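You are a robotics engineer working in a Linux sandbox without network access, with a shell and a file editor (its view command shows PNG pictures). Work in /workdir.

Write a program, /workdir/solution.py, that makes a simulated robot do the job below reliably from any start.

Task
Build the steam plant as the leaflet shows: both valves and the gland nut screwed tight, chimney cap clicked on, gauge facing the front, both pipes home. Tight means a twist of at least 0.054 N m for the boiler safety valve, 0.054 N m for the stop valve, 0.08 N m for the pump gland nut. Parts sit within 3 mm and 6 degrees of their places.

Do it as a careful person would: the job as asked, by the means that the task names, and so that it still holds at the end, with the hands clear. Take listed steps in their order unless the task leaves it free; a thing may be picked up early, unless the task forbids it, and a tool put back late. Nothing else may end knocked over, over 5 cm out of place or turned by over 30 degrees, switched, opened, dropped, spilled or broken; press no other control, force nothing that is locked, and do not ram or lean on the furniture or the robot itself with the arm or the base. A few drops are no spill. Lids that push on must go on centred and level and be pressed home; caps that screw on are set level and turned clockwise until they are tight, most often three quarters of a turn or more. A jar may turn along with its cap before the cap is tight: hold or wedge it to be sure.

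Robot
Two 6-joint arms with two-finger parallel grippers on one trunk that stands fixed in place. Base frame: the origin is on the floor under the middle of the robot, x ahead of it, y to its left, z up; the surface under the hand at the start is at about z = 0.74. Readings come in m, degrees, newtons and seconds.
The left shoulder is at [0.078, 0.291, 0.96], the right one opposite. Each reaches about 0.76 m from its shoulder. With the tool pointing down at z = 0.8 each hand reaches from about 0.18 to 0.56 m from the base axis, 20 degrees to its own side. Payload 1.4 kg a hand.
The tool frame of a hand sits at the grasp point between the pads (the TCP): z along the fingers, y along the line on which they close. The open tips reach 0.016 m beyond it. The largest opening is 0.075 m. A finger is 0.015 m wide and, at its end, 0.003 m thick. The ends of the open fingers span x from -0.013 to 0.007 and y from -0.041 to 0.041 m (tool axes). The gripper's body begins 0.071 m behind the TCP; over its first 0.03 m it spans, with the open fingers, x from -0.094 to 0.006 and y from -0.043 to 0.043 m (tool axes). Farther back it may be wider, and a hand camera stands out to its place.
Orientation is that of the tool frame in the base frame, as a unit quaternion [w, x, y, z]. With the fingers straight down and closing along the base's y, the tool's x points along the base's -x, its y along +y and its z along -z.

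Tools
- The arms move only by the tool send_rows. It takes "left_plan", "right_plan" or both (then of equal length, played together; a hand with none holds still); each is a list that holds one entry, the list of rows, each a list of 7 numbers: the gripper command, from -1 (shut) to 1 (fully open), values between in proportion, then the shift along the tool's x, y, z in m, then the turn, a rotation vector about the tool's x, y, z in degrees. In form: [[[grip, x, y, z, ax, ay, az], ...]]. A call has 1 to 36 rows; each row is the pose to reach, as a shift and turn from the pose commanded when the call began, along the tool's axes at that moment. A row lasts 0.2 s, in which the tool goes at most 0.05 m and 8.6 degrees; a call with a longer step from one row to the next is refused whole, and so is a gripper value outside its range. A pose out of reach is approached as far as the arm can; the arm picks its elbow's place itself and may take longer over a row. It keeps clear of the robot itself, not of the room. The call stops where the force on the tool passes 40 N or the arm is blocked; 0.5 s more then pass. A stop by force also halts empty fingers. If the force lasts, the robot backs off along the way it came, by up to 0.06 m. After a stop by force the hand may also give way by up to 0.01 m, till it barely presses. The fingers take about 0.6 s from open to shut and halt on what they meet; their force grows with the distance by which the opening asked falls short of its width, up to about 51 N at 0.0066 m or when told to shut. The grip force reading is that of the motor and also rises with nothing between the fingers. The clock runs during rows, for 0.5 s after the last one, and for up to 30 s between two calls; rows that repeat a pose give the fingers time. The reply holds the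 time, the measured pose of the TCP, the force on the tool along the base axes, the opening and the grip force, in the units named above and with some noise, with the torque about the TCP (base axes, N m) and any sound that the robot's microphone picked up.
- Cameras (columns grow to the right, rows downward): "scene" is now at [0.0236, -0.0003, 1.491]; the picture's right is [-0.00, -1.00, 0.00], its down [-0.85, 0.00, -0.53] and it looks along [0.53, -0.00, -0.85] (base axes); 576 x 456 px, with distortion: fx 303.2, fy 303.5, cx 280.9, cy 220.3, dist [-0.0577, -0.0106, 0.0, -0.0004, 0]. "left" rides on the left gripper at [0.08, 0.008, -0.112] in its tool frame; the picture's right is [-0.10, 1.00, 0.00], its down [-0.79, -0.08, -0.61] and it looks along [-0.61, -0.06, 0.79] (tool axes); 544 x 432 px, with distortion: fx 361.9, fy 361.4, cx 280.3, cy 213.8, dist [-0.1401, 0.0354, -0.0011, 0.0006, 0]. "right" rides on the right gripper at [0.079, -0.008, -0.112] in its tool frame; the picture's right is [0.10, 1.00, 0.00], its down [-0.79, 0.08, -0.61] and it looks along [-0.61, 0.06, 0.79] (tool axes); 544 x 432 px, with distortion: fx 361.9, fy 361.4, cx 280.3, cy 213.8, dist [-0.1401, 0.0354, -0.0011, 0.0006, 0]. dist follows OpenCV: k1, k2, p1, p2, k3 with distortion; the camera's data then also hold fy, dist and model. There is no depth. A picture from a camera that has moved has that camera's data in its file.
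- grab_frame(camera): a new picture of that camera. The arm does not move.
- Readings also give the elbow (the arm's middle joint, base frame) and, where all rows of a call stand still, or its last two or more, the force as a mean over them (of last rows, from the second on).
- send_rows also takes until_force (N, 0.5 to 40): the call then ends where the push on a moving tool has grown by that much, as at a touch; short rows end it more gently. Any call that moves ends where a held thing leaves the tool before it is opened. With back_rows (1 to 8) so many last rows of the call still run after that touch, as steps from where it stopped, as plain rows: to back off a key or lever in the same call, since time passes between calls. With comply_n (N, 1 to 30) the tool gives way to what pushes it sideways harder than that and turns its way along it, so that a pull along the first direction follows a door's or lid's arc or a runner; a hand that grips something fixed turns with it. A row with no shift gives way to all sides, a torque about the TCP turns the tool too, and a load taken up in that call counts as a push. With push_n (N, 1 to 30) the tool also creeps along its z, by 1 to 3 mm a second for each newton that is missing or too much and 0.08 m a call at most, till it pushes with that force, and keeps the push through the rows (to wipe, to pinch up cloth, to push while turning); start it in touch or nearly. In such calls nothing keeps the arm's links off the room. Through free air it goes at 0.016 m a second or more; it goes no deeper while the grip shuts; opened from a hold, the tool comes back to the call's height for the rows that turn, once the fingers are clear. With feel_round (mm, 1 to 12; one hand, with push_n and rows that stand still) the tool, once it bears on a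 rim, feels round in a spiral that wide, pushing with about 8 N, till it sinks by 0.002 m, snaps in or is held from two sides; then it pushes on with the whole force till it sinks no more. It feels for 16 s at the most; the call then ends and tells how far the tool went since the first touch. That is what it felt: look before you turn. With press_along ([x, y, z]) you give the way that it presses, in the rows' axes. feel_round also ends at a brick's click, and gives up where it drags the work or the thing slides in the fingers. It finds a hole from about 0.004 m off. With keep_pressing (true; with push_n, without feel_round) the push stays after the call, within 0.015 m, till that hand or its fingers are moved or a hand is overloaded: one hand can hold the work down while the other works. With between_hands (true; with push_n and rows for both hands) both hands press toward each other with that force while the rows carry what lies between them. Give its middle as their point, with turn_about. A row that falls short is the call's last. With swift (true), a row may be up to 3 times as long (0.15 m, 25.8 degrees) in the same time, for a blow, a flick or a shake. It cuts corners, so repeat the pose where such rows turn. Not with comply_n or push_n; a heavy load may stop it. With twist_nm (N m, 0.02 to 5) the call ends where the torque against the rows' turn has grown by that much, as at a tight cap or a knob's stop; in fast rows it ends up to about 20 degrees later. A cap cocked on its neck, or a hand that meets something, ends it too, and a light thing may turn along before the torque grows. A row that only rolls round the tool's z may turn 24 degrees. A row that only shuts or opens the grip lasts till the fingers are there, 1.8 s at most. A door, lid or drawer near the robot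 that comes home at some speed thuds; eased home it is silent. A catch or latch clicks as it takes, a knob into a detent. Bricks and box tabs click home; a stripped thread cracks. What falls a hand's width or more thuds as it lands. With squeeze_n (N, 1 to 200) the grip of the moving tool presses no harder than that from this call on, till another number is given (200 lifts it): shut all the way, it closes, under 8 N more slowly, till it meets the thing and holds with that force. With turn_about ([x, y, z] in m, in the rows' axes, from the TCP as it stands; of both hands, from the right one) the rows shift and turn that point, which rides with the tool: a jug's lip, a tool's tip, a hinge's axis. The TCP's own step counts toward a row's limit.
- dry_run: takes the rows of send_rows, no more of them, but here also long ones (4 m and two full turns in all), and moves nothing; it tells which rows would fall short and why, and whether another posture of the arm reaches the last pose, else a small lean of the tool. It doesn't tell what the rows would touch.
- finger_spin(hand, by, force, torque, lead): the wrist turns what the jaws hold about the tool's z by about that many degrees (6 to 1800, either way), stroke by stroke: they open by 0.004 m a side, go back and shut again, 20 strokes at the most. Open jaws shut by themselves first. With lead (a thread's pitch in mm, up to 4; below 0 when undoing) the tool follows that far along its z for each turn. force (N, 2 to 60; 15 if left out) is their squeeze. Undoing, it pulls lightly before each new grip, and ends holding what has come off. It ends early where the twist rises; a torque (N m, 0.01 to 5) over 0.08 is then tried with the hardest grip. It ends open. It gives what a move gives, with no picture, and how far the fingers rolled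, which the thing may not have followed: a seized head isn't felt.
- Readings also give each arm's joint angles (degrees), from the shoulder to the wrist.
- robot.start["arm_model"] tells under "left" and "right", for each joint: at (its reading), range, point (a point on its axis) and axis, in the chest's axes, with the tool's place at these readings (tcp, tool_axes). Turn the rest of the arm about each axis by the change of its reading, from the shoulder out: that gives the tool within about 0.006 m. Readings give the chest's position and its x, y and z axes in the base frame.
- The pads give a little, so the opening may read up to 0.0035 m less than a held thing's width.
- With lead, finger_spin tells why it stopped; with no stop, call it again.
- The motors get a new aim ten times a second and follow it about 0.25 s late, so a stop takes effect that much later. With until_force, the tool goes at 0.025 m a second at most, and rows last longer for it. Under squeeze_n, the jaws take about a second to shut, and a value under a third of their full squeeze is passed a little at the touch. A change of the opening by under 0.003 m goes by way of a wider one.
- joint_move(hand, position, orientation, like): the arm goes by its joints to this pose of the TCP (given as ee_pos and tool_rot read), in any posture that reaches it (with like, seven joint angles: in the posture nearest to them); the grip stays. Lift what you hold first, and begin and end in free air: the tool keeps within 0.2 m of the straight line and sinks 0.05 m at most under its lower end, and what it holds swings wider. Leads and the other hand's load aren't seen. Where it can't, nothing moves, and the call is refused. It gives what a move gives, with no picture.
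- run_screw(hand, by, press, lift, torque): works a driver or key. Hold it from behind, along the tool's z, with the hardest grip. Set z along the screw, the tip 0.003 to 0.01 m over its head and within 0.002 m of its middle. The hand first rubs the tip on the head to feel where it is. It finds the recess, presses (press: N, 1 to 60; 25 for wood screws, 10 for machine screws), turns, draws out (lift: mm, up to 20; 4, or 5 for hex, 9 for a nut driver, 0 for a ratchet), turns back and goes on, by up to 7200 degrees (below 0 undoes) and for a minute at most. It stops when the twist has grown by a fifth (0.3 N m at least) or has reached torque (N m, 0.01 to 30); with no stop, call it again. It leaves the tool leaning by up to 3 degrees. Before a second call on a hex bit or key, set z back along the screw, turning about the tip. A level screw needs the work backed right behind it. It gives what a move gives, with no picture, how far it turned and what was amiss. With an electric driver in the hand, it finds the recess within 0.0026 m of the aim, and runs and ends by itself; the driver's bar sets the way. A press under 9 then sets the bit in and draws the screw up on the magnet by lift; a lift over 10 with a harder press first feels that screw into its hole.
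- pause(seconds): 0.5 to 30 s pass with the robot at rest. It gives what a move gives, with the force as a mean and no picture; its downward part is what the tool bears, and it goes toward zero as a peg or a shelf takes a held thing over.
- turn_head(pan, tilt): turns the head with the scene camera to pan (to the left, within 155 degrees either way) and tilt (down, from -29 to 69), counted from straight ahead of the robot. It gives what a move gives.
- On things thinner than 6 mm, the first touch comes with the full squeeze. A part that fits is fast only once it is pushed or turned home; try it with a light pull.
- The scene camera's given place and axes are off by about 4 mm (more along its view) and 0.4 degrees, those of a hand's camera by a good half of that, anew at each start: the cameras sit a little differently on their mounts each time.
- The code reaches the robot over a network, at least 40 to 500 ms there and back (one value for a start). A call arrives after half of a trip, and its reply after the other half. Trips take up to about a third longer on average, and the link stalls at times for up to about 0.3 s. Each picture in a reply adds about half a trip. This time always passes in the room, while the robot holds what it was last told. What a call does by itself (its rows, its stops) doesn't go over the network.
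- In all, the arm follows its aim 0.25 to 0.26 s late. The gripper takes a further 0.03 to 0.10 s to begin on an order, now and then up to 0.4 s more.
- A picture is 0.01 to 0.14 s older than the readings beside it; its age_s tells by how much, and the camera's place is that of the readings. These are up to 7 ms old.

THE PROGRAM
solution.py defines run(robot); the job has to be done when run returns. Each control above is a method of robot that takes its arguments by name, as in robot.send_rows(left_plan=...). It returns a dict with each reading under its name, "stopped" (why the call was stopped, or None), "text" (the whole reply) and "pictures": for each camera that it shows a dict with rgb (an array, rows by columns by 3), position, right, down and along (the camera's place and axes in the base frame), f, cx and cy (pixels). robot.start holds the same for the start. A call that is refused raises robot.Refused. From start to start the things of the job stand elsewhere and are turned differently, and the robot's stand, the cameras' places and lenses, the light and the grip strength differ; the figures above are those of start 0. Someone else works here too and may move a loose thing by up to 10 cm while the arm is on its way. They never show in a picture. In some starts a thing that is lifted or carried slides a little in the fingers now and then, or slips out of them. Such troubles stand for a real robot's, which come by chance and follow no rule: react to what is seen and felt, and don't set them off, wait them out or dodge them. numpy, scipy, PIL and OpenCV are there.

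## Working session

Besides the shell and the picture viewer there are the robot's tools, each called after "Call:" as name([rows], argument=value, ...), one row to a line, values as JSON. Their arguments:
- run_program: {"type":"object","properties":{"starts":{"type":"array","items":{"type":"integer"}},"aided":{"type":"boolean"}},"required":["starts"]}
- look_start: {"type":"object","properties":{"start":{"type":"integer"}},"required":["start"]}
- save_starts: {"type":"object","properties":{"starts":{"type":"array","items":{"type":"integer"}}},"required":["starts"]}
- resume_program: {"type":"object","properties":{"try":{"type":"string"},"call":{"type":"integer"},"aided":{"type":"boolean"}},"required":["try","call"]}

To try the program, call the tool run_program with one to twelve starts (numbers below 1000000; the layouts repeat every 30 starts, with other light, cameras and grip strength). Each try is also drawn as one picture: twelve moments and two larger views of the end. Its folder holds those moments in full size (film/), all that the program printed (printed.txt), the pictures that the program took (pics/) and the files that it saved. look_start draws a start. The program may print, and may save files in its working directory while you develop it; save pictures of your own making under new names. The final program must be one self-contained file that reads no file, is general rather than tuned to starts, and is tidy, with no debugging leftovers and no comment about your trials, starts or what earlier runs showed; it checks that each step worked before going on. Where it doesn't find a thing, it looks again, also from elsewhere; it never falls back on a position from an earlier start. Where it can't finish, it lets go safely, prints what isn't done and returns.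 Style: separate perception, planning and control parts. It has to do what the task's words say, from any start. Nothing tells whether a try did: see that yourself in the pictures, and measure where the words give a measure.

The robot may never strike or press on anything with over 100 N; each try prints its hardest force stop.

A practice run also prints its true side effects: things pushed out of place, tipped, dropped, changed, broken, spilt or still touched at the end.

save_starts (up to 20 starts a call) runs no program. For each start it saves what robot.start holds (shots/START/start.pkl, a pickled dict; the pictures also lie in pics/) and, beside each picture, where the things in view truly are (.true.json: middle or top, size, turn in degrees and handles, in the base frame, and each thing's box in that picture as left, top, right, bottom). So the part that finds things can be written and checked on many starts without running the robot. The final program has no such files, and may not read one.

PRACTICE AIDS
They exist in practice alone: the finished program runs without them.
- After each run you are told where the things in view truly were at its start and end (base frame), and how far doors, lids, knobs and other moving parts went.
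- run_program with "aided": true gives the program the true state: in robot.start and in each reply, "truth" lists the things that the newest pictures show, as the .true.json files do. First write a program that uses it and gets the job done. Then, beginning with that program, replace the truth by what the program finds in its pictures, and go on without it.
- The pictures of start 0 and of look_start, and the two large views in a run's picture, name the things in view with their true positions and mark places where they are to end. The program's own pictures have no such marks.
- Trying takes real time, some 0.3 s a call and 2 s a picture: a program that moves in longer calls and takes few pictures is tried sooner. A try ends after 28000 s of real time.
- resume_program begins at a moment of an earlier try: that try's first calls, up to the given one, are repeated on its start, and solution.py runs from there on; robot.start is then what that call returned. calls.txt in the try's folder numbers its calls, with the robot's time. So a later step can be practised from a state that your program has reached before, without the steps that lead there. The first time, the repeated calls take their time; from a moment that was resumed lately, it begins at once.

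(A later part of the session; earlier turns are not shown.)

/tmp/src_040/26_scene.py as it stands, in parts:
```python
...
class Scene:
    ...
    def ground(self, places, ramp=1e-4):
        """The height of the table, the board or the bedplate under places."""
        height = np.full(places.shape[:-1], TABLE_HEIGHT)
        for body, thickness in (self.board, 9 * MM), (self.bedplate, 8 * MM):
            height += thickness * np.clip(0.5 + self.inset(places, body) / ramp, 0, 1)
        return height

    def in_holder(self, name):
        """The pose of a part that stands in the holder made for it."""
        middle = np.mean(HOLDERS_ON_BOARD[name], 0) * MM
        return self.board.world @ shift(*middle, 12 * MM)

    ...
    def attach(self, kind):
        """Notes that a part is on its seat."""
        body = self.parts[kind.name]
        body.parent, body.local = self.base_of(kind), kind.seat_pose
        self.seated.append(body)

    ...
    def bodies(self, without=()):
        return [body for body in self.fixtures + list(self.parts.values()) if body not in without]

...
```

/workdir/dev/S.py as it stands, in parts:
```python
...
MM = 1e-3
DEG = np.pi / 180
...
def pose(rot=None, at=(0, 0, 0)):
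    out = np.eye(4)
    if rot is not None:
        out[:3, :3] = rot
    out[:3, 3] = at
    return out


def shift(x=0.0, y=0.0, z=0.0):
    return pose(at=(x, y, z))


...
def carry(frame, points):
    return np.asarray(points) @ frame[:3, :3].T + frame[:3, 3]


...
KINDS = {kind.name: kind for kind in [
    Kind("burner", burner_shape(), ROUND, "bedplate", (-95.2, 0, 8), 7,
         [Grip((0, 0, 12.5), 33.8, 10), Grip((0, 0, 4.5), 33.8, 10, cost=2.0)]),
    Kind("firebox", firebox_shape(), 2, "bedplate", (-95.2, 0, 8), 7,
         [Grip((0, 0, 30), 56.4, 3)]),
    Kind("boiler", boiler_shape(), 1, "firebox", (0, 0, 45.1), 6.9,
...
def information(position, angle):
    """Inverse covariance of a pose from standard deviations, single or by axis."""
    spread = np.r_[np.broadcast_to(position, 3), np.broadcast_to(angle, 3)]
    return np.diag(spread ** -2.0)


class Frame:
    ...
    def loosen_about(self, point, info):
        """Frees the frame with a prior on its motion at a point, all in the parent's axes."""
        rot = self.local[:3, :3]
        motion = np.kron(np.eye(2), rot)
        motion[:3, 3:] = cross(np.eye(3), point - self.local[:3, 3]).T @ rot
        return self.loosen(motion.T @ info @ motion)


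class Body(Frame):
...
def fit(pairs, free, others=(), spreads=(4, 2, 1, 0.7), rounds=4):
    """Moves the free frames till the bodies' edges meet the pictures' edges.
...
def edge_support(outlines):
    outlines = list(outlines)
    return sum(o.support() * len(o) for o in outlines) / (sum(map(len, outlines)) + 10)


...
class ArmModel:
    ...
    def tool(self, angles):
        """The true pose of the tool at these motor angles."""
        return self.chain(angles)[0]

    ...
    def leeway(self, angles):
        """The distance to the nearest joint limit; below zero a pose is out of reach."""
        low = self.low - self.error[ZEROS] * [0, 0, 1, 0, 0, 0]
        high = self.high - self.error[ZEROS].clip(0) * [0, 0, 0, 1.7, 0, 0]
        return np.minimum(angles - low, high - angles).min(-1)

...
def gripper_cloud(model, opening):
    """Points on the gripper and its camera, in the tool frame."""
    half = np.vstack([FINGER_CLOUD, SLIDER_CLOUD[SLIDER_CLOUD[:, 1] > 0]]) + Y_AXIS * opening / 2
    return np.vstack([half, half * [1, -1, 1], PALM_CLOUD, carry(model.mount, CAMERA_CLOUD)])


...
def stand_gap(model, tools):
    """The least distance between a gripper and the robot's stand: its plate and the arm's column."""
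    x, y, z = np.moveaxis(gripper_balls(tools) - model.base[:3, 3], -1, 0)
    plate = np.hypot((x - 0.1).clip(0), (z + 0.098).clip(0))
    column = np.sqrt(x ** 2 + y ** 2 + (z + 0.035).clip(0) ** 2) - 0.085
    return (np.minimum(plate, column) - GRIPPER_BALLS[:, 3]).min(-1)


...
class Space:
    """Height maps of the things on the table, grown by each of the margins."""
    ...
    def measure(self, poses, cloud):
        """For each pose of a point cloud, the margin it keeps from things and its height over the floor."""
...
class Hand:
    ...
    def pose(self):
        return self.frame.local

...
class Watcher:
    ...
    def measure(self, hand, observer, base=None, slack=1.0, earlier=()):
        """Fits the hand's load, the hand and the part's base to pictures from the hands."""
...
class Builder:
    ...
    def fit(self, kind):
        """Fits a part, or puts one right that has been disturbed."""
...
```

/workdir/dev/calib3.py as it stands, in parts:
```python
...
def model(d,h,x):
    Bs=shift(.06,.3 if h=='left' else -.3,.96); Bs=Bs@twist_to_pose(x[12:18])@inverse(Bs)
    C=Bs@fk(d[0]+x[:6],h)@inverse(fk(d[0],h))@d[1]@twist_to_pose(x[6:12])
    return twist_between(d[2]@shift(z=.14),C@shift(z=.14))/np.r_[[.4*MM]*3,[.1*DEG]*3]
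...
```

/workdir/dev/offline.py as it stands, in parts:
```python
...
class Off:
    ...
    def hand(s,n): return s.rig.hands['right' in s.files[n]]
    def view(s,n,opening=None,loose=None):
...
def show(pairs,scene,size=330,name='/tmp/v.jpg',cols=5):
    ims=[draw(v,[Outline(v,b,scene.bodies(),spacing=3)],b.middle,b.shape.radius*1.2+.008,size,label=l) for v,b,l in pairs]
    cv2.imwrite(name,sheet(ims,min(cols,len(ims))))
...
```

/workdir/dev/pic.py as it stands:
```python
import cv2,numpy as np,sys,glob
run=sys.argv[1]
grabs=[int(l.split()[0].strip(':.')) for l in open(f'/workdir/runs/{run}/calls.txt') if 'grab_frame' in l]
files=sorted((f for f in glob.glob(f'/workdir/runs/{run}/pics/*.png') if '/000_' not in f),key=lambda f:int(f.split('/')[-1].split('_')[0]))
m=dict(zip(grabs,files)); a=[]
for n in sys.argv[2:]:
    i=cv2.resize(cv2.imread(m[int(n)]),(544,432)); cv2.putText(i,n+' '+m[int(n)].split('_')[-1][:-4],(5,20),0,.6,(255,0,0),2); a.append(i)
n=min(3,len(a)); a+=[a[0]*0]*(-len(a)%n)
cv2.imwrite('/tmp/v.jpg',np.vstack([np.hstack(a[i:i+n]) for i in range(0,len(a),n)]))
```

Call:
run_program(starts=[255,239,240,242,243,244,246,247,248,251,262,263])

```text
start 255: the program ran to its end; ended at 1195 s after 721 calls; force stops 0; side effects: none; picture: runs/042_start255/film.png
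truly, at the start (base frame, m): gas burner middle [0.561, 0.142, 0.758], turned 30.0 degrees; firebox middle [0.314, 0.23, 0.775], turned 60.0 degrees; upright boiler middle [0.459, 0.312, 0.799], turned 26.0 degrees; tall chimney middle [0.54, 0.22, 0.786], turned -95.0 degrees; small boiler gauge middle [0.357, 0.042, 0.756], turned 16.0 degrees; feed pump middle [0.502, -0.182, 0.785], turned -61.0 degrees; pump ram middle [0.603, -0.066, 0.783], turned -149.0 degrees; copper feed tank middle [0.579, -0.279, 0.78], turned -178.0 degrees; water strainer middle [0.427, -0.316, 0.771], turned 177.0 degrees; feed tank lid middle [0.272, -0.335, 0.759], turned -48.0 degrees; wide copper pipe middle [0.335, 0.005, 0.782], turned -90.0 degrees; narrow copper pipe middle [0.335, -0.09, 0.776], turned -90.0 degrees; boiler safety valve middle [0.405, 0.22, 0.767], turned -90.0 degrees; stop valve middle [0.46, 0.21, 0.763], turned -14.0 degrees; copper chimney cap middle [0.331, 0.13, 0.757], turned -98.0 degrees; pump gland nut middle [0.345, -0.194, 0.757], turned -128.0 degrees
truly, at the end (base frame, m): firebox middle [0.47, 0.115, 0.783], turned 89.0 degrees; upright boiler middle [0.47, 0.107, 0.852], turned -90.0 degrees; tall chimney middle [0.47, 0.115, 0.927], turned -115.0 degrees; small boiler gauge middle [0.433, 0.116, 0.897], turned -89.0 degrees; feed pump middle [0.47, 0.009, 0.793], turned -91.0 degrees; pump ram middle [0.47, 0.009, 0.83], turned -144.0 degrees; copper feed tank middle [0.47, -0.07, 0.788], turned -90.0 degrees; feed tank lid middle [0.469, -0.078, 0.821], turned 28.0 degrees; wide copper pipe middle [0.47, 0.054, 0.84], turned -89.0 degrees; narrow copper pipe middle [0.469, -0.027, 0.834], turned -90.0 degrees; boiler safety valve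 middle [0.47, 0.135, 0.909], turned -89.0 degrees; stop valve middle [0.47, 0.096, 0.908], turned 6.0 degrees; copper chimney cap middle [0.47, 0.115, 0.964], turned -81.0 degrees; pump gland nut middle [0.47, 0.009, 0.831], turned -95.0 degrees
trouble: the stop valve is not where it was
the steam plant is built

start 239: the program ran to its end; ended at 1418 s after 725 calls; force stops 0; side effects: none; picture: runs/042_start239/film.png
truly, at the start (base frame, m): gas burner middle [0.512, 0.514, 0.749], turned 123.0 degrees; firebox middle [0.386, 0.454, 0.775], turned -131.0 degrees; upright boiler middle [0.653, 0.457, 0.796], turned -3.0 degrees; tall chimney middle [0.577, 0.331, 0.786], turned 162.0 degrees; small boiler gauge middle [0.334, 0.175, 0.756], turned -77.0 degrees; feed pump middle [0.65, 0.02, 0.783], turned 92.0 degrees; pump ram middle [0.6, -0.154, 0.758], turned 148.0 degrees; copper feed tank middle [0.605, -0.269, 0.776], turned 156.0 degrees; water strainer middle [0.314, -0.056, 0.762], turned 175.0 degrees; feed tank lid middle [0.316, 0.085, 0.758], turned -5.0 degrees; wide copper pipe middle [0.385, 0.105, 0.782], turned -90.0 degrees; narrow copper pipe middle [0.385, 0.01, 0.776], turned -90.0 degrees; boiler safety valve middle [0.455, 0.32, 0.767], turned -90.0 degrees; stop valve middle [0.52, 0.32, 0.763], turned -90.0 degrees; copper chimney cap middle [0.385, 0.25, 0.757], turned -90.0 degrees; pump gland nut middle [0.368, -0.065, 0.757], turned -138.0 degrees
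truly, at the end (base frame, m): firebox middle [0.52, 0.215, 0.783], turned -91.0 degrees; upright boiler middle [0.52, 0.206, 0.852], turned -91.0 degrees; tall chimney middle [0.52, 0.215, 0.927], turned 150.0 degrees; small boiler gauge middle [0.483, 0.216, 0.897], turned -92.0 degrees; feed pump middle [0.693, 0.073, 0.76], turned -180.0 degrees; pump ram middle [0.6, -0.153, 0.758], turned 148.0 degrees; copper feed tank middle [0.52, 0.029, 0.788], turned -90.0 degrees; water strainer middle [0.314, -0.056, 0.762], turned 175.0 degrees; feed tank lid middle [0.314, 0.085, 0.758], turned -6.0 degrees; wide copper pipe middle [0.385, 0.105, 0.782], turned -90.0 degrees; narrow copper pipe middle [0.385, 0.01, 0.776], turned -90.0 degrees; boiler safety valve middle [0.52, 0.235, 0.909], turned -158.0 degrees; stop valve middle [0.52, 0.196, 0.908], turned -65.0 degrees; copper chimney cap middle [0.52, 0.215, 0.964], turned -100.0 degrees; pump gland nut middle [0.368, -0.065, 0.757], turned -138.0 degrees
trouble: the pump has left the jaws
trouble: the gauge lies otherwise than planned
trouble: the gauge lies otherwise than planned
trouble: the gauge lies otherwise than planned
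trouble: the gauge lies otherwise than planned
trouble: the gauge has left the jaws
trouble: the gauge is not where it was
trouble: there is no way to take the pump to its seat
trouble: there is no way to take the pump to its seat
trouble: there is no way to take the pump to its seat
trouble: the pump could not be fitted
not fitted: pump, strainer, gland nut, lid, ram, wide pipe, narrow pipe

start 240: the program ran to its end; ended at 1220 s after 799 calls; force stops 0; side effects: none; picture: runs/042_start240/film.png
truly, at the start (base frame, m): gas burner middle [0.38, 0.395, 0.754], turned 16.0 degrees; firebox middle [0.475, 0.369, 0.775], turned -29.0 degrees; upright boiler middle [0.602, 0.37, 0.799], turned -64.0 degrees; tall chimney middle [0.576, 0.239, 0.786], turned -175.0 degrees; small boiler gauge middle [0.385, 0.085, 0.779], turned -90.0 degrees; feed pump middle [0.562, -0.228, 0.785], turned 144.0 degrees; pump ram middle [0.664, 0.023, 0.783], turned 2.0 degrees; copper feed tank middle [0.589, -0.338, 0.78], turned 82.0 degrees; water strainer middle [0.306, 0.065, 0.762], turned -92.0 degrees; feed tank lid middle [0.502, -0.418, 0.753], turned -87.0 degrees; wide copper pipe middle [0.385, 0.005, 0.782], turned -90.0 degrees; narrow copper pipe middle [0.385, -0.09, 0.776], turned -90.0 degrees; boiler safety valve middle [0.455, 0.22, 0.767], turned -90.0 degrees; stop valve middle [0.534, 0.24, 0.763], turned 108.0 degrees; copper chimney cap middle [0.385, 0.15, 0.757], turned -90.0 degrees; pump gland nut middle [0.38, -0.175, 0.757], turned -90.0 degrees
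truly, at the end (base frame, m): firebox middle [0.52, 0.115, 0.783], turned -91.0 degrees; upright boiler middle [0.519, 0.106, 0.852], turned -90.0 degrees; tall chimney middle [0.52, 0.115, 0.927], turned 168.0 degrees; small boiler gauge middle [0.482, 0.115, 0.897], turned -90.0 degrees; feed pump middle [0.52, 0.009, 0.793], turned -90.0 degrees; pump ram middle [0.52, 0.009, 0.83], turned -27.0 degrees; copper feed tank middle [0.519, -0.071, 0.788], turned -90.0 degrees; feed tank lid middle [0.52, -0.078, 0.821], turned -40.0 degrees; wide copper pipe middle [0.519, 0.053, 0.84], turned -90.0 degrees; narrow copper pipe middle [0.52, -0.028, 0.834], turned -90.0 degrees; boiler safety valve middle [0.52, 0.134, 0.909], turned -105.0 degrees; stop valve middle [0.52, 0.095, 0.908], turned 78.0 degrees; copper chimney cap middle [0.52, 0.115, 0.964], turned -84.0 degrees; pump gland nut middle [0.52, 0.009, 0.831], turned -58.0 degrees
the steam plant is built

start 242: the program ran to its end; ended at 1325 s after 843 calls; force stops 0; side effects: none; picture: runs/042_start242/film.png
truly, at the start (base frame, m): gas burner middle [0.313, -0.035, 0.749], turned 10.0 degrees; firebox middle [0.377, 0.346, 0.775], turned -163.0 degrees; upright boiler middle [0.559, 0.506, 0.775], turned 172.0 degrees; small boiler gauge middle [0.385, 0.135, 0.779], turned -90.0 degrees; feed pump middle [0.565, -0.117, 0.785], turned -64.0 degrees; pump ram middle [0.488, -0.251, 0.758], turned -7.0 degrees; copper feed tank middle [0.601, -0.253, 0.78], turned -45.0 degrees; water strainer middle [0.309, -0.137, 0.762], turned -9.0 degrees; feed tank lid middle [0.425, -0.285, 0.762], turned -42.0 degrees; wide copper pipe middle [0.385, 0.055, 0.782],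 turned -90.0 degrees; narrow copper pipe middle [0.385, -0.04, 0.776], turned -90.0 degrees; boiler safety valve middle [0.466, 0.301, 0.757], turned -13.0 degrees; copper chimney cap middle [0.372, 0.201, 0.757], turned -169.0 degrees; pump gland nut middle [0.386, -0.136, 0.757], turned -76.0 degrees; steam plant board middle [0.485, 0.07, 0.757], turned -90.0 degrees; plant bedplate middle [0.52, 0.07, 0.756], turned -90.0 degrees
truly, at the end (base frame, m): firebox middle [0.52, 0.165, 0.783], turned -90.0 degrees; upright boiler middle [0.52, 0.156, 0.852], turned -90.0 degrees; tall chimney middle [0.52, 0.165, 0.927], turned 39.0 degrees; small boiler gauge middle [0.483, 0.165, 0.897], turned -89.0 degrees; feed pump middle [0.52, 0.058, 0.793], turned -90.0 degrees; pump ram middle [0.52, 0.058, 0.83], turned 123.0 degrees; copper feed tank middle [0.52, -0.021, 0.788], turned -90.0 degrees; feed tank lid middle [0.519, -0.028, 0.821], turned -6.0 degrees; wide copper pipe middle [0.52, 0.103, 0.84], turned -90.0 degrees; narrow copper pipe middle [0.52, 0.021, 0.834], turned -90.0 degrees; boiler safety valve middle [0.52, 0.184, 0.909], turned -38.0 degrees; stop valve middle [0.52, 0.145, 0.908], turned -68.0 degrees; copper chimney cap middle [0.52, 0.165, 0.964], turned -172.0 degrees; pump gland nut middle [0.52, 0.058, 0.831], turned -5.0 degrees
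trouble: the jaws do not get back to the gland nut
the steam plant is built

start 243: the program ran to its end; ended at 1323 s after 856 calls; force stops 0; side effects: none; picture: runs/042_start243/film.png
truly, at the start (base frame, m): gas burner middle [0.312, 0.079, 0.749], turned -162.0 degrees; firebox middle [0.602, 0.362, 0.766], turned 81.0 degrees; upright boiler middle [0.619, 0.254, 0.799], turned 160.0 degrees; tall chimney middle [0.59, 0.17, 0.786], turned -95.0 degrees; small boiler gauge middle [0.403, 0.071, 0.756], turned -68.0 degrees; feed pump middle [0.499, -0.213, 0.785], turned 9.0 degrees; pump ram middle [0.453, -0.276, 0.758], turned -157.0 degrees; copper feed tank middle [0.654, -0.344, 0.777], turned -130.0 degrees; water strainer middle [0.452, -0.37, 0.771], turned 115.0 degrees; feed tank lid middle [0.533, -0.369, 0.762], turned 142.0 degrees; wide copper pipe middle [0.385, -0.045, 0.782], turned -90.0 degrees; narrow copper pipe middle [0.385, -0.14, 0.776], turned -90.0 degrees; boiler safety valve middle [0.463, 0.19, 0.764], turned 172.0 degrees; stop valve middle [0.52, 0.17, 0.763], turned -90.0 degrees; copper chimney cap middle [0.382, 0.102, 0.757], turned -90.0 degrees; pump gland nut middle [0.38, -0.225, 0.757], turned -90.0 degrees
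truly, at the end (base frame, m): firebox middle [0.52, 0.065, 0.783], turned 90.0 degrees; upright boiler middle [0.52, 0.056, 0.852], turned -90.0 degrees; tall chimney middle [0.52, 0.065, 0.927], turned -117.0 degrees; small boiler gauge middle [0.484, 0.065, 0.897], turned -90.0 degrees; feed pump middle [0.52, -0.041, 0.793], turned 89.0 degrees; pump ram middle [0.52, -0.041, 0.83], turned 139.0 degrees; copper feed tank middle [0.52, -0.121, 0.788], turned -90.0 degrees; feed tank lid middle [0.52, -0.128, 0.821], turned -147.0 degrees; wide copper pipe middle [0.52, 0.003, 0.84], turned -91.0 degrees; narrow copper pipe middle [0.52, -0.079, 0.834], turned -89.0 degrees; boiler safety valve middle [0.52, 0.085, 0.909], turned 76.0 degrees; stop valve middle [0.521, 0.046, 0.908], turned -84.0 degrees; copper chimney cap middle [0.52, 0.065, 0.964], turned -95.0 degrees; pump gland nut middle [0.52, -0.041, 0.831], turned -55.0 degrees
trouble: the ram does not go in
the steam plant is built

start 244: the program ran to its end; ended at 2036 s after 1129 calls; force stops 0; side effects: none; picture: runs/042_start244/film.png
truly, at the start (base frame, m): gas burner middle [0.362, -0.043, 0.749], turned -178.0 degrees; firebox middle [0.453, 0.456, 0.771], turned -76.0 degrees; upright boiler middle [0.603, 0.441, 0.798], turned -3.0 degrees; tall chimney middle [0.64, 0.27, 0.786], turned -95.0 degrees; small boiler gauge middle [0.453, 0.137, 0.776], turned -21.0 degrees; feed pump middle [0.597, -0.268, 0.785], turned -83.0 degrees; pump ram middle [0.515, -0.205, 0.758], turned 173.0 degrees; copper feed tank middle [0.694, -0.25, 0.779], turned 89.0 degrees; water strainer middle [0.387, -0.343, 0.762], turned -11.0 degrees; feed tank lid middle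 [0.364, -0.185, 0.758], turned 71.0 degrees; wide copper pipe middle [0.435, 0.055, 0.782], turned -90.0 degrees; narrow copper pipe middle [0.435, -0.04, 0.776], turned -90.0 degrees; boiler safety valve middle [0.51, 0.237, 0.757], turned 12.0 degrees; stop valve middle [0.57, 0.27, 0.763], turned -90.0 degrees; copper chimney cap middle [0.435, 0.2, 0.757], turned -90.0 degrees; pump gland nut middle [0.43, -0.125, 0.757], turned -90.0 degrees
truly, at the end (base frame, m): firebox middle [0.571, 0.165, 0.783], turned -91.0 degrees; upright boiler middle [0.571, 0.156, 0.852], turned -90.0 degrees; tall chimney middle [0.571, 0.165, 0.927], turned -111.0 degrees; small boiler gauge middle [0.534, 0.165, 0.897], turned -89.0 degrees; feed pump middle [0.57, 0.059, 0.793], turned -90.0 degrees; pump ram middle [0.57, 0.059, 0.83], turned 160.0 degrees; copper feed tank middle [0.57, -0.021, 0.788], turned -90.0 degrees; feed tank lid middle [0.57, -0.028, 0.821], turned 72.0 degrees; wide copper pipe middle [0.57, 0.103, 0.84], turned -90.0 degrees; narrow copper pipe middle [0.571, 0.022, 0.834], turned -90.0 degrees; boiler safety valve middle [0.571, 0.184, 0.909], turned 48.0 degrees; stop valve middle [0.571, 0.145, 0.908], turned -81.0 degrees; copper chimney cap middle [0.571, 0.165, 0.964], turned -84.0 degrees; pump gland nut middle [0.57, 0.059, 0.831], turned -66.0 degrees
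trouble: the safety valve has left the jaws
trouble: the pump has left the jaws
the steam plant is built

start 246: the program ran to its end; ended at 2427 s after 1469 calls; force stops 0; side effects: sp suction is still touched; picture: runs/042_start246/film.png
truly, at the start (base frame, m): gas burner middle [0.307, -0.096, 0.749], turned -79.0 degrees; firebox middle [0.431, 0.449, 0.766], turned 56.0 degrees; upright boiler middle [0.498, 0.283, 0.799], turned -82.0 degrees; tall chimney middle [0.59, 0.22, 0.786], turned -95.0 degrees; small boiler gauge middle [0.385, 0.085, 0.779], turned -90.0 degrees; feed pump middle [0.653, 0.013, 0.782], turned 104.0 degrees; pump ram middle [0.566, -0.379, 0.783], turned 76.0 degrees; copper feed tank middle [0.477, -0.2, 0.78], turned 2.0 degrees; water strainer middle [0.497, -0.308, 0.771], turned -107.0 degrees; feed tank lid middle [0.645, -0.124, 0.76], turned -68.0 degrees; wide copper pipe middle [0.385, 0.005, 0.782], turned -90.0 degrees; narrow copper pipe middle [0.385, -0.09, 0.776], turned -90.0 degrees; boiler safety valve middle [0.455, 0.22, 0.767], turned -90.0 degrees; stop valve middle [0.52, 0.22, 0.763], turned -90.0 degrees; copper chimney cap middle [0.385, 0.139, 0.757], turned -179.0 degrees; pump gland nut middle [0.361, -0.182, 0.757], turned -31.0 degrees
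truly, at the end (base frame, m): firebox middle [0.521, 0.114, 0.783], turned 90.0 degrees; upright boiler middle [0.521, 0.106, 0.852], turned -91.0 degrees; tall chimney middle [0.521, 0.114, 0.927], turned -108.0 degrees; small boiler gauge middle [0.484, 0.115, 0.897], turned -89.0 degrees; feed pump middle [0.521, 0.009, 0.793], turned 90.0 degrees; pump ram middle [0.521, 0.008, 0.83], turned 115.0 degrees; copper feed tank middle [0.521, -0.072, 0.788], turned -90.0 degrees; feed tank lid middle [0.52, -0.08, 0.821], turned -6.0 degrees; wide copper pipe middle [0.521, 0.053, 0.84], turned -90.0 degrees; narrow copper pipe middle [0.226, 0.506, 1.012], turned -38.0 degrees; boiler safety valve middle [0.522, 0.134, 0.909], turned -89.0 degrees; stop valve middle [0.521, 0.095, 0.908], turned -87.0 degrees; copper chimney cap middle [0.521, 0.114, 0.964], turned -172.0 degrees; pump gland nut middle [0.521, 0.009, 0.831], turned -3.0 degrees
trouble: the pump lies otherwise than planned
trouble: the narrow pipe has left the jaws
trouble: the narrow pipe is held otherwise than planned
trouble: the narrow pipe does not go in
trouble: the narrow pipe does not go in
trouble: the narrow pipe does not go in
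trouble: the narrow pipe does not go in
trouble: the narrow pipe does not go in
trouble: the narrow pipe does not go in
trouble: the narrow pipe does not go in
trouble: the narrow pipe does not go in
trouble: the narrow pipe does not go in
trouble: the narrow pipe does not go in
trouble: the narrow pipe does not go in
trouble: the narrow pipe does not go in
trouble: the narrow pipe does not go in
trouble: the narrow pipe does not go in
trouble: the narrow pipe could not be fitted
not fitted: narrow pipe

start 247: the program ran to its end; ended at 1201 s after 760 calls; force stops 0; side effects: none; picture: runs/042_start247/film.png
truly, at the start (base frame, m): gas burner middle [0.276, 0.051, 0.755], turned -173.0 degrees; firebox middle [0.313, 0.376, 0.775], turned -5.0 degrees; upright boiler middle [0.414, 0.352, 0.799], turned 55.0 degrees; tall chimney middle [0.54, 0.22, 0.786], turned -95.0 degrees; small boiler gauge middle [0.335, 0.085, 0.779], turned -90.0 degrees; feed pump middle [0.603, 0.058, 0.782], turned 114.0 degrees; pump ram middle [0.38, -0.189, 0.758], turned 120.0 degrees; copper feed tank middle [0.544, -0.334, 0.78], turned -140.0 degrees; water strainer middle [0.351, -0.372, 0.762], turned 155.0 degrees; feed tank lid middle [0.276, -0.36, 0.754], turned -54.0 degrees; wide copper pipe middle [0.335, 0.005, 0.782], turned -90.0 degrees; narrow copper pipe middle [0.335, -0.09, 0.776], turned -90.0 degrees; boiler safety valve middle [0.405, 0.22, 0.767], turned -90.0 degrees; stop valve middle [0.47, 0.22, 0.763], turned -90.0 degrees; copper chimney cap middle [0.351, 0.157, 0.757], turned -157.0 degrees; pump gland nut middle [0.326, -0.164, 0.757], turned -171.0 degrees
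truly, at the end (base frame, m): firebox middle [0.47, 0.115, 0.783], turned -90.0 degrees; upright boiler middle [0.47, 0.106, 0.852], turned -90.0 degrees; tall chimney middle [0.47, 0.115, 0.927], turned -121.0 degrees; small boiler gauge middle [0.433, 0.115, 0.897], turned -90.0 degrees; feed pump middle [0.47, 0.009, 0.793], turned 89.0 degrees; pump ram middle [0.47, 0.009, 0.83], turned 122.0 degrees; copper feed tank middle [0.47, -0.071, 0.788], turned -89.0 degrees; feed tank lid middle [0.469, -0.078, 0.821], turned 43.0 degrees; wide copper pipe middle [0.47, 0.053, 0.84], turned -90.0 degrees; narrow copper pipe middle [0.469, -0.029, 0.834], turned -90.0 degrees; boiler safety valve middle [0.47, 0.135, 0.909], turned -84.0 degrees; stop valve middle [0.47, 0.096, 0.908], turned -85.0 degrees; copper chimney cap middle [0.47, 0.115, 0.964], turned -166.0 degrees; pump gland nut middle [0.47, 0.009, 0.831], turned -154.0 degrees
trouble: the ram lies otherwise than planned
trouble: the left arm does not reach
the steam plant is built

start 248: the program ran to its end; ended at 1497 s after 910 calls; force stops 0; side effects: none; picture: runs/042_start248/film.png
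truly, at the start (base frame, m): gas burner middle [0.33, 0.363, 0.756], turned 18.0 degrees; firebox middle [0.628, 0.442, 0.775], turned 125.0 degrees; upright boiler middle [0.616, 0.598, 0.79], turned 4.0 degrees; tall chimney middle [0.59, 0.37, 0.786], turned -95.0 degrees; small boiler gauge middle [0.442, 0.127, 0.761], turned 97.0 degrees; feed pump middle [0.662, -0.099, 0.781], turned -83.0 degrees; pump ram middle [0.602, 0.115, 0.758], turned 20.0 degrees; copper feed tank middle [0.487, -0.246, 0.771], turned -93.0 degrees; feed tank lid middle [0.35, -0.223, 0.753], turned -122.0 degrees; wide copper pipe middle [0.385, 0.155, 0.782], turned -90.0 degrees; narrow copper pipe middle [0.385, 0.06, 0.776], turned -90.0 degrees; boiler safety valve middle [0.455, 0.37, 0.767], turned -90.0 degrees; stop valve middle [0.504, 0.37, 0.763], turned 111.0 degrees; copper chimney cap middle [0.385, 0.3, 0.757], turned -90.0 degrees; pump gland nut middle [0.368, -0.037, 0.757], turned -91.0 degrees; steam plant board middle [0.485, 0.17, 0.757], turned -90.0 degrees
truly, at the end (base frame, m): firebox middle [0.519, 0.265, 0.783], turned 90.0 degrees; upright boiler middle [0.519, 0.257, 0.852], turned -90.0 degrees; tall chimney middle [0.519, 0.265, 0.927], turned -114.0 degrees; small boiler gauge middle [0.482, 0.266, 0.897], turned -91.0 degrees; feed pump middle [0.519, 0.16, 0.793], turned -90.0 degrees; pump ram middle [0.519, 0.16, 0.83], turned 42.0 degrees; copper feed tank middle [0.519, 0.08, 0.788], turned -90.0 degrees; feed tank lid middle [0.52, 0.073, 0.821], turned -100.0 degrees; wide copper pipe middle [0.519, 0.204, 0.84], turned -90.0 degrees; narrow copper pipe middle [0.519, 0.123, 0.834], turned -90.0 degrees; boiler safety valve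 middle [0.519, 0.285, 0.909], turned -135.0 degrees; stop valve middle [0.519, 0.246, 0.908], turned 135.0 degrees; copper chimney cap middle [0.519, 0.265, 0.964], turned -95.0 degrees; pump gland nut middle [0.519, 0.16, 0.831], turned -49.0 degrees
trouble: the left arm fell short: out of reach
trouble: the gauge lies otherwise than planned
trouble: the ram has left the jaws
the steam plant is built

start 251: the program ran to its end; ended at 1657 s after 895 calls; force stops 0; side effects: none; picture: runs/042_start251/film.png
truly, at the start (base frame, m): gas burner middle [0.416, 0.106, 0.749], turned -89.0 degrees; firebox middle [0.516, 0.331, 0.775], turned -161.0 degrees; upright boiler middle [0.635, 0.349, 0.799], turned 161.0 degrees; tall chimney middle [0.69, 0.22, 0.786], turned -95.0 degrees; small boiler gauge middle [0.485, 0.085, 0.779], turned -90.0 degrees; feed pump middle [0.411, -0.228, 0.781], turned -90.0 degrees; pump ram middle [0.602, -0.287, 0.758], turned 75.0 degrees; copper feed tank middle [0.616, -0.186, 0.78], turned -99.0 degrees; water strainer middle [0.514, -0.278, 0.771], turned 160.0 degrees; feed tank lid middle [0.466, -0.37, 0.753], turned 6.0 degrees; wide copper pipe middle [0.485, 0.005, 0.782], turned -90.0 degrees; narrow copper pipe middle [0.485, -0.09, 0.776], turned -90.0 degrees; boiler safety valve middle [0.555, 0.22, 0.767], turned -90.0 degrees; stop valve middle [0.637, 0.236, 0.763], turned -52.0 degrees; copper chimney cap middle [0.485, 0.15, 0.757], turned -90.0 degrees; pump gland nut middle [0.48, -0.175, 0.757], turned -90.0 degrees
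truly, at the end (base frame, m): firebox middle [0.619, 0.115, 0.783], turned 90.0 degrees; upright boiler middle [0.619, 0.106, 0.852], turned -90.0 degrees; tall chimney middle [0.62, 0.116, 0.927], turned -102.0 degrees; small boiler gauge middle [0.583, 0.116, 0.897], turned -89.0 degrees; feed pump middle [0.619, 0.009, 0.793], turned -91.0 degrees; pump ram middle [0.619, 0.008, 0.83], turned 130.0 degrees; copper feed tank middle [0.619, -0.071, 0.788], turned -89.0 degrees; feed tank lid middle [0.619, -0.078, 0.821], turned 46.0 degrees; wide copper pipe middle [0.62, 0.053, 0.84], turned -90.0 degrees; narrow copper pipe middle [0.619, -0.029, 0.834], turned -90.0 degrees; boiler safety valve middle [0.62, 0.135, 0.909], turned -87.0 degrees; stop valve middle [0.62, 0.096, 0.908], turned -50.0 degrees; copper chimney cap middle [0.62, 0.116, 0.964], turned -84.0 degrees; pump gland nut middle [0.619, 0.009, 0.831], turned -72.0 degrees
trouble: the pump lies otherwise than planned
the steam plant is built

start 262: the program ran to its end; ended at 1546 s after 880 calls; force stops 0; side effects: none; picture: runs/042_start262/film.png
truly, at the start (base frame, m): gas burner middle [0.684, 0.146, 0.758], turned 120.0 degrees; firebox middle [0.6, 0.468, 0.771], turned 8.0 degrees; upright boiler middle [0.439, 0.378, 0.799], turned 123.0 degrees; tall chimney middle [0.64, 0.27, 0.786], turned -95.0 degrees; small boiler gauge middle [0.448, 0.119, 0.776], turned -17.0 degrees; feed pump middle [0.53, -0.241, 0.785], turned 99.0 degrees; pump ram middle [0.47, -0.022, 0.758], turned 28.0 degrees; copper feed tank middle [0.53, -0.137, 0.78], turned 21.0 degrees; water strainer middle [0.36, -0.32, 0.762], turned -37.0 degrees; feed tank lid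 middle [0.362, -0.218, 0.754], turned 152.0 degrees; wide copper pipe middle [0.435, 0.055, 0.782], turned -90.0 degrees; narrow copper pipe middle [0.435, -0.04, 0.776], turned -90.0 degrees; boiler safety valve middle [0.505, 0.27, 0.767], turned -90.0 degrees; stop valve middle [0.57, 0.27, 0.763], turned -90.0 degrees; copper chimney cap middle [0.435, 0.2, 0.757], turned -90.0 degrees; pump gland nut middle [0.456, -0.137, 0.757], turned 121.0 degrees
truly, at the end (base frame, m): firebox middle [0.57, 0.165, 0.783], turned -90.0 degrees; upright boiler middle [0.57, 0.156, 0.852], turned -90.0 degrees; tall chimney middle [0.57, 0.165, 0.927], turned -101.0 degrees; small boiler gauge middle [0.533, 0.165, 0.897], turned -90.0 degrees; feed pump middle [0.57, 0.059, 0.793], turned 90.0 degrees; pump ram middle [0.57, 0.059, 0.83], turned 107.0 degrees; copper feed tank middle [0.57, -0.021, 0.788], turned -90.0 degrees; feed tank lid middle [0.57, -0.028, 0.821], turned 159.0 degrees; wide copper pipe middle [0.57, 0.103, 0.84], turned -90.0 degrees; narrow copper pipe middle [0.57, 0.022, 0.834], turned -89.0 degrees; boiler safety valve middle [0.57, 0.184, 0.909], turned -140.0 degrees; stop valve middle [0.57, 0.145, 0.908], turned -96.0 degrees; copper chimney cap middle [0.57, 0.165, 0.964], turned -89.0 degrees; pump gland nut middle [0.57, 0.059, 0.831], turned -168.0 degrees
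trouble: the jaws do not get back to the stop valve
trouble: the ram lies otherwise than planned
the steam plant is built

start 263: the program ran to its end; ended at 1642 s after 808 calls; force stops 0; side effects: none; picture: runs/042_start263/film.png
truly, at the start (base frame, m): gas burner middle [0.312, 0.115, 0.749], turned 84.0 degrees; firebox middle [0.372, 0.368, 0.775], turned -35.0 degrees; upright boiler middle [0.518, 0.41, 0.794], turned -118.0 degrees; tall chimney middle [0.59, 0.22, 0.786], turned -95.0 degrees; small boiler gauge middle [0.385, 0.085, 0.779], turned -90.0 degrees; feed pump middle [0.523, -0.399, 0.776], turned 7.0 degrees; pump ram middle [0.397, -0.136, 0.758], turned 89.0 degrees; copper feed tank middle [0.631, -0.332, 0.78], turned 39.0 degrees; water strainer middle [0.578, -0.207, 0.771], turned 104.0 degrees; feed tank lid middle [0.406, -0.41, 0.753], turned -25.0 degrees; wide copper pipe middle [0.385, 0.005, 0.782], turned -90.0 degrees; narrow copper pipe middle [0.385, -0.09, 0.776], turned -90.0 degrees; copper chimney cap middle [0.385, 0.15, 0.757], turned -90.0 degrees; pump gland nut middle [0.38, -0.175, 0.757], turned -90.0 degrees; steam plant board middle [0.485, 0.02, 0.757], turned -90.0 degrees; plant bedplate middle [0.52, 0.02, 0.756], turned -90.0 degrees
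truly, at the end (base frame, m): firebox middle [0.519, 0.115, 0.783], turned -91.0 degrees; upright boiler middle [0.519, 0.106, 0.852], turned -90.0 degrees; tall chimney middle [0.519, 0.115, 0.927], turned -110.0 degrees; small boiler gauge middle [0.482, 0.115, 0.897], turned -90.0 degrees; feed pump middle [0.519, 0.009, 0.793], turned 90.0 degrees; pump ram middle [0.519, 0.009, 0.83], turned 123.0 degrees; copper feed tank middle [0.519, -0.071, 0.788], turned -90.0 degrees; feed tank lid middle [0.519, -0.078, 0.821], turned 36.0 degrees; wide copper pipe middle [0.519, 0.053, 0.84], turned -90.0 degrees; narrow copper pipe middle [0.52, -0.028, 0.834], turned -90.0 degrees; boiler safety valve middle [0.52, 0.134, 0.909], turned -112.0 degrees; stop valve middle [0.519, 0.095, 0.908], turned 122.0 degrees; copper chimney cap middle [0.519, 0.115, 0.964], turned -76.0 degrees; pump gland nut middle [0.519, 0.009, 0.831], turned -111.0 degrees
trouble: the lid is not where it was
the steam plant is built
```

```bash
cd /workdir; grep -n turn_head runs/042_start246/calls.txt | cut -d: -f2 | tr '\n' ';'; echo; grep grab_frame runs/042_start246/calls.txt | awk '$1>760{printf "%s ", $1}' | cut -c1-900; echo; tail -8 runs/042_start246/calls.txt;  grep -n turn_head runs/042_start239/calls.txt | cut -d: -f2 | tr '\n' ';'; echo; grep grab_frame runs/042_start239/calls.txt | awk '{printf "%s ", $1}' | cut -c1-1200
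```

```text
3 5.9 s turn_head;35 55.2 s turn_head;37 57.4 s turn_head;811 1280.1 s turn_head;839 1323.2 s turn_head;841 1325.5 s turn_head;
762 763 772 773 780 781 784 786 801 803 807 809 812 814 816 818 820 822 824 827 829 831 833 835 837 840 842 844 846 848 850 852 854 864 866 867 870 872 873 880 882 898 899 905 906 908 909 911 912 914 915 917 918 920 921 923 924 926 927 929 930 934 935 941 942 944 945 947 948 950 951 953 954 956 957 959 960 962 963 965 966 970 971 977 978 980 981 983 984 986 987 989 990 992 993 995 996 998 999 1001 1002 1006 1007 1013 1014 1016 1017 1019 1020 1022 1023 1025 1026 1028 1029 1031 1032 1034 1035 1037 1038 1042 1043 1049 1050 1052 1053 1055 1056 1058 1059 1061 1062 1064 1065 1067 1068 1070 1071 1073 1074 1078 1080 1081 1088 1090 1098 1099 1107 1109 1118 1119 1126 1128 1143 1144 1150 1151 1153 1154 1156 1157 1159 1160 1162 1163 1165 1166 1168 1169 1171 1172 1174 1175 1179 1180 1186 1187 1189 1190 1192 1193 1195 1196 1198 1199 1201 1202 1204 1205 1207 1208 1210 1211 1215 1216 1222 1223 1225 1226

1462 2402.0 s grab_frame
1463 2402.4 s grab_frame
1464 2406.0 s send_rows
1465 2406.1 s grab_frame
1466 2406.5 s grab_frame
1467 2408.5 s send_rows
1468 2421.7 s send_rows
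1469 2426.5 s send_rows
3 7.2 s turn_head;37 60.3 s turn_head;39 62.6 s turn_head;70 147.6 s turn_head;102 196.5 s turn_head;104 198.8 s turn_head;422 821.7 s turn_head;458 892.8 s turn_head;460 895.1 s turn_head;498 960.9 s turn_head;500 963.2 s turn_head;539 1085.2 s turn_head;710 1375.8 s turn_head;722 1409.7 s turn_head;
4 6 8 10 12 14 16 18 21 23 25 27 29 31 33 35 38 40 42 44 61 63 66 68 71 73 75 77 79 81 83 86 88 90 93 95 98 100 103 105 107 110 119 120 128 129 134 135 137 139 147 148 157 158 163 164 166 168 177 179 180 188 191 200 201 206 207 211 212 217 218 221 223 232 233 240 241 247 280 295 296 301 302 304 306 314 315 320 321 327 358 368 369 374 375 377 379 381 383 385 391 393 409 411 413 415 418 420 423 425 427 429 432 434 437 439 442 444 446 448 450 452 454 456 459 461 463 465 467 470 473 477 479 482 484 486 488 490 492 494 496 499 501 503 505 508 510 520 521 528 530 532 535 537 540 542 544 558 559 565 566 573 575 585 586 591 592 594 595 599 600 605 606 608 610 620 621 629 630 635 636 639 641 649 650 661 662 664 666 679 680 687 688 692 693 698 699 701 703 706 708 711 713 715 718 720 723 
```

Call:
save_starts(starts=[239,246])

```text
shots/239: start.pkl, pics/000_scene.true.json, pics/000_right.true.json, pics/000_left.true.json
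shots/246: start.pkl, pics/000_scene.true.json, pics/000_right.true.json, pics/000_left.true.json
```

View /workdir/runs/042_start246/film.png

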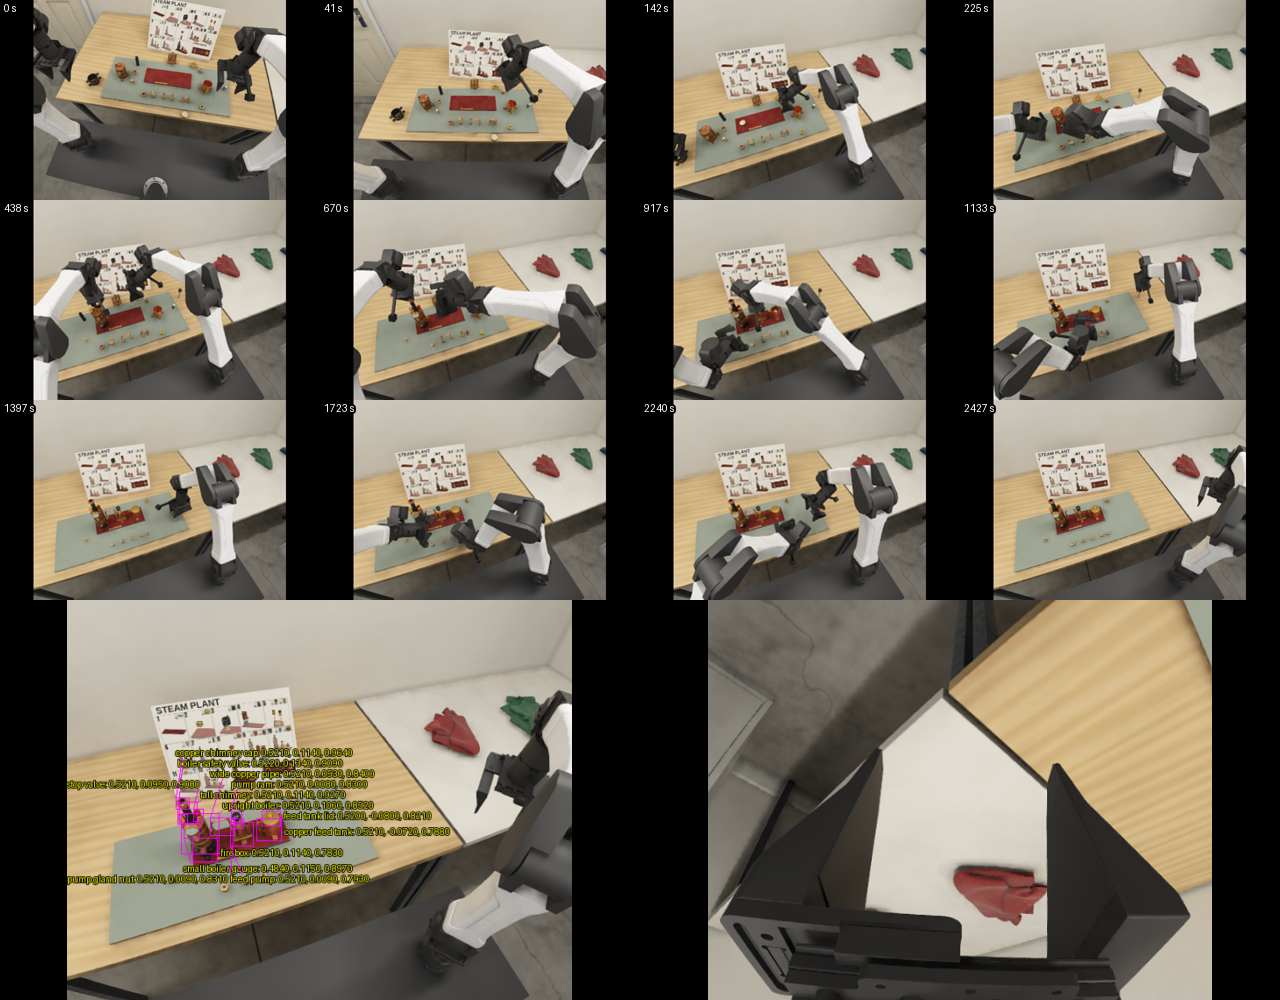

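```bash
cd /workdir; python3 dev/pic.py 042_start246 854 864 866 867 872 873 882 898 899 905 906 930 1090 1099 1128 1143 1144 1465
```

```text
(no output)
```

View /tmp/v.jpg

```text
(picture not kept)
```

```bash
cd /workdir/dev; grep -n "HOLDER\b\|HOLDERS_ON_BOARD =\|^CUP\|BOARD_TOP =\|^LIFT" -A1 ../src/12_parts.py ../src/26_scene.py ../src/10_shape.py | head -40; grep -n "def pipe_shape" -A22 ../src/12_parts.py; cat > p246.py <<'EOF'
from offline import *
O=Off('042_start246'); sc=O.scene; W=O.watcher
for n,k in KINDS.items():
    if n!='narrow pipe':
        sc.parts[n]=Body(n,k.shape,np.eye(4)); sc.attach(k)
K=KINDS['narrow pipe']; tgt=sc.in_holder(K.name); print(tgt.round(4))
b=Body(K.name,K.shape,tgt); sc.parts[K.name]=b
for n,m in ((898,899),(905,906),(908,909),(914,915),(929,930),(941,942),(965,966),(1150,1151),(1174,1175),(1462,1463)):
    O.hand(m).opening=.075; O.hand(n).opening=.044
    w=O.view(m,.075); v=O.view(n,.044); w=O.view(m,.075)
    h=O.hand(n); best=None
    for z in (0,4,8,14,22):
        b.local=shift(z=z*MM)@tgt; b.loosen_about(b.middle,information(4*MM,6*DEG))
        ol,_=fit([(v,b),(w,b)],[b],sc.bodies(),(6,4,2,1)); q=edge_support(ol.values())
        if best is None or q>best[0]: best=(q,b.local.copy())
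    b.local=best[1]; sp=Space(sc,[b]); cl=gripper_cloud(h.model,.044); pts=carry(h.pose,cl)
    hg=pts[:,2]-sc.ground(pts)
    print(n,v.is_placed,w.is_placed,'q',round(best[0],2),'off',((b.local-tgt)[:3,3]*1e3).round(1),'z',b.local[:3,2].round(2),'tool z',h.pose[:3,2].round(2),'room',np.array(sp.measure(h.pose[None],cl)).ravel().round(4),'lowest',(cl[hg.argmin()]*1e3).round(),'stand',stand_gap(h.model,h.model.tool(h.angles)).round(3),'ang',(h.angles/DEG).round(),'lee',(h.model.leeway(h.angles)/DEG).round(1))
    if n in (905,929,1462): show([(v,b,str(n)),(w,b,str(m))],sc,size=400,name=f'/tmp/p{n}.jpg')
cv2.imwrite('/tmp/v.jpg',np.vstack([cv2.imread(f'/tmp/p{n}.jpg') for n in (905,929,1462)]))
EOF
time ./py p246.py
```

```text
../src/26_scene.py:7:BOARD_TOP = TABLE_HEIGHT + 9 * MM
../src/26_scene.py:8:LIFT = 15 * MM
../src/26_scene.py-9-BOILER_TOP, BOILER_TOP_RADIUS = 87.3 * MM, 27 * MM
--
../src/26_scene.py:11:HOLDER, CUP = holder_shape(), cup_shape()
../src/26_scene.py-12-BEDPLATE_ON_BOARD = shift(0.3 * MM, 35.5 * MM, 9 * MM)
--
../src/26_scene.py:14:HOLDERS_ON_BOARD = {"gauge": [(-64.6, -99.6)], "wide pipe": [(-8.7, -99.8), (39.4, -99.8)],
../src/26_scene.py-15-                    "narrow pipe": [(93.4, -99.8), (127.5, -99.8)], "safety valve": [(-200, -30.5)],
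--
../src/26_scene.py:43:        self.holders = [Body("holder", CUP if name == "ram" else HOLDER,
../src/26_scene.py-44-                             shift(x * MM, y * MM, 9 * MM), self.board)
181:def pipe_shape(half_span, top, tip=2.8, seat=9, nut=5.2, nut_top=17, radius=3, bend=11):
182-    shape = Shape()
183-    arc = [(half_span - bend + bend * np.cos(a), 0, top - radius - bend + bend * np.sin(a))
184-           for a in np.linspace(0, np.pi / 2, 5)]
185-    leg = [(half_span, 0, nut_top)] + arc
186-    shape.bent(COPPER, radius, leg + [(-x, y, z) for x, y, z in leg[::-1]])
187-    for side in (1, -1):
188-        add_union(shape, side * half_span, tip, seat, nut, nut_top)
189-    return shape.done()
190-
191-
192-def wide_pipe_shape(half_span=24.1, top=59.7, bend=11.8, radius=2.9, nut=5.9, nut_top=17.3):
193-    return pipe_shape(half_span, top, bend=bend, radius=radius, nut=nut, nut_top=nut_top)
194-
195-
196-def narrow_pipe_shape(half_span=17, top=47.6, bend=11.8, radius=2.9, nut=5.8, nut_top=17.3):
197-    return pipe_shape(half_span, top, bend=bend, radius=radius, nut=nut, nut_top=nut_top)
198-
[[-0.01  1.   -0.    0.38]
 [-1.   -0.01 -0.   -0.09]
 [-0.    0.    1.    0.75]
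 [ 0.    0.    0.    1.  ]]
898 True True q 0.72 off [ 1.4  1.9 20.9] z [-0.02 -0.02  1.  ] tool z [ 0.79  0.   -0.61] room [0.01 0.03] lowest [ 5. 26. 16.] stand 0.039 ang [  45.   24.   49. -113.  -35.  -31.] lee 36.0
905 True True q 0.7 off [1.2 0.3 4.4] z [-0.01 -0.01  1.  ] tool z [ 0.77 -0.01 -0.63] room [0.   0.01] lowest [ 5. 26. 16.] stand 0.04 ang [  44.   28.   48. -114.  -35.  -31.] lee 37.1
908 True True q 0.68 off [0.3 0.7 4. ] z [0.   0.01 1.  ] tool z [ 0.77 -0.   -0.64] room [0.   0.01] lowest [ 5. 26. 16.] stand 0.04 ang [  44.   28.   48. -114.  -34.  -30.] lee 37.2
914 True True q 0.67 off [0.2 0.7 3.9] z [-0.  0.  1.] tool z [ 0.77 -0.   -0.63] room [0.   0.01] lowest [ 5. 26. 16.] stand 0.039 ang [  44.   28.   48. -114.  -35.  -30.] lee 36.9
929 True True q 0.72 off [0.2 0.6 3.7] z [-0.01  0.01  1.  ] tool z [ 0.77 -0.   -0.64] room [0.   0.01] lowest [ 5. 26. 16.] stand 0.039 ang [  44.   28.   48. -114.  -34.  -30.] lee 37.0
941 True True q 0.72 off [0.3 0.7 3.7] z [-0.01 -0.    1.  ] tool z [ 0.77 -0.01 -0.64] room [0.   0.01] lowest [ 5. 26. 16.] stand 0.039 ang [  44.   28.   48. -113.  -35.  -31.] lee 37.3
965 True True q 0.72 off [0.9 0.5 3.1] z [-0.01 -0.    1.  ] tool z [ 0.76  0.01 -0.65] room [0.   0.01] lowest [ 5. 26. 16.] stand 0.04 ang [  44.   28.   48. -114.  -33.  -30.] lee 36.8
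1150 True True q 0.64 off [ 0.3 -0.2  4. ] z [0.01 0.01 1.  ] tool z [ 0.78  0.02 -0.62] room [0.   0.01] lowest [  5. -26.  16.] stand 0.039 ang [-62.  48.   4. -81.  44.  50.] lee 43.7
1174 True True q 0.64 off [ 0.5 -0.5  4. ] z [0. 0. 1.] tool z [ 0.79  0.02 -0.61] room [0.   0.01] lowest [  5. -26.  16.] stand 0.039 ang [-63.  48.   5. -82.  45.  49.] lee 43.1
1462 True True q 0.7 off [ 0.5 -0.4  4.1] z [-0.01  0.01  1.  ] tool z [ 0.85  0.01 -0.53] room [0. 0.] lowest [ 112.   -3. -122.] stand 0.032 ang [-64.  48.   9. -92.  50.  47.] lee 38.3
real	0m11.905s
user	0m11.675s
sys	0m0.148s
```

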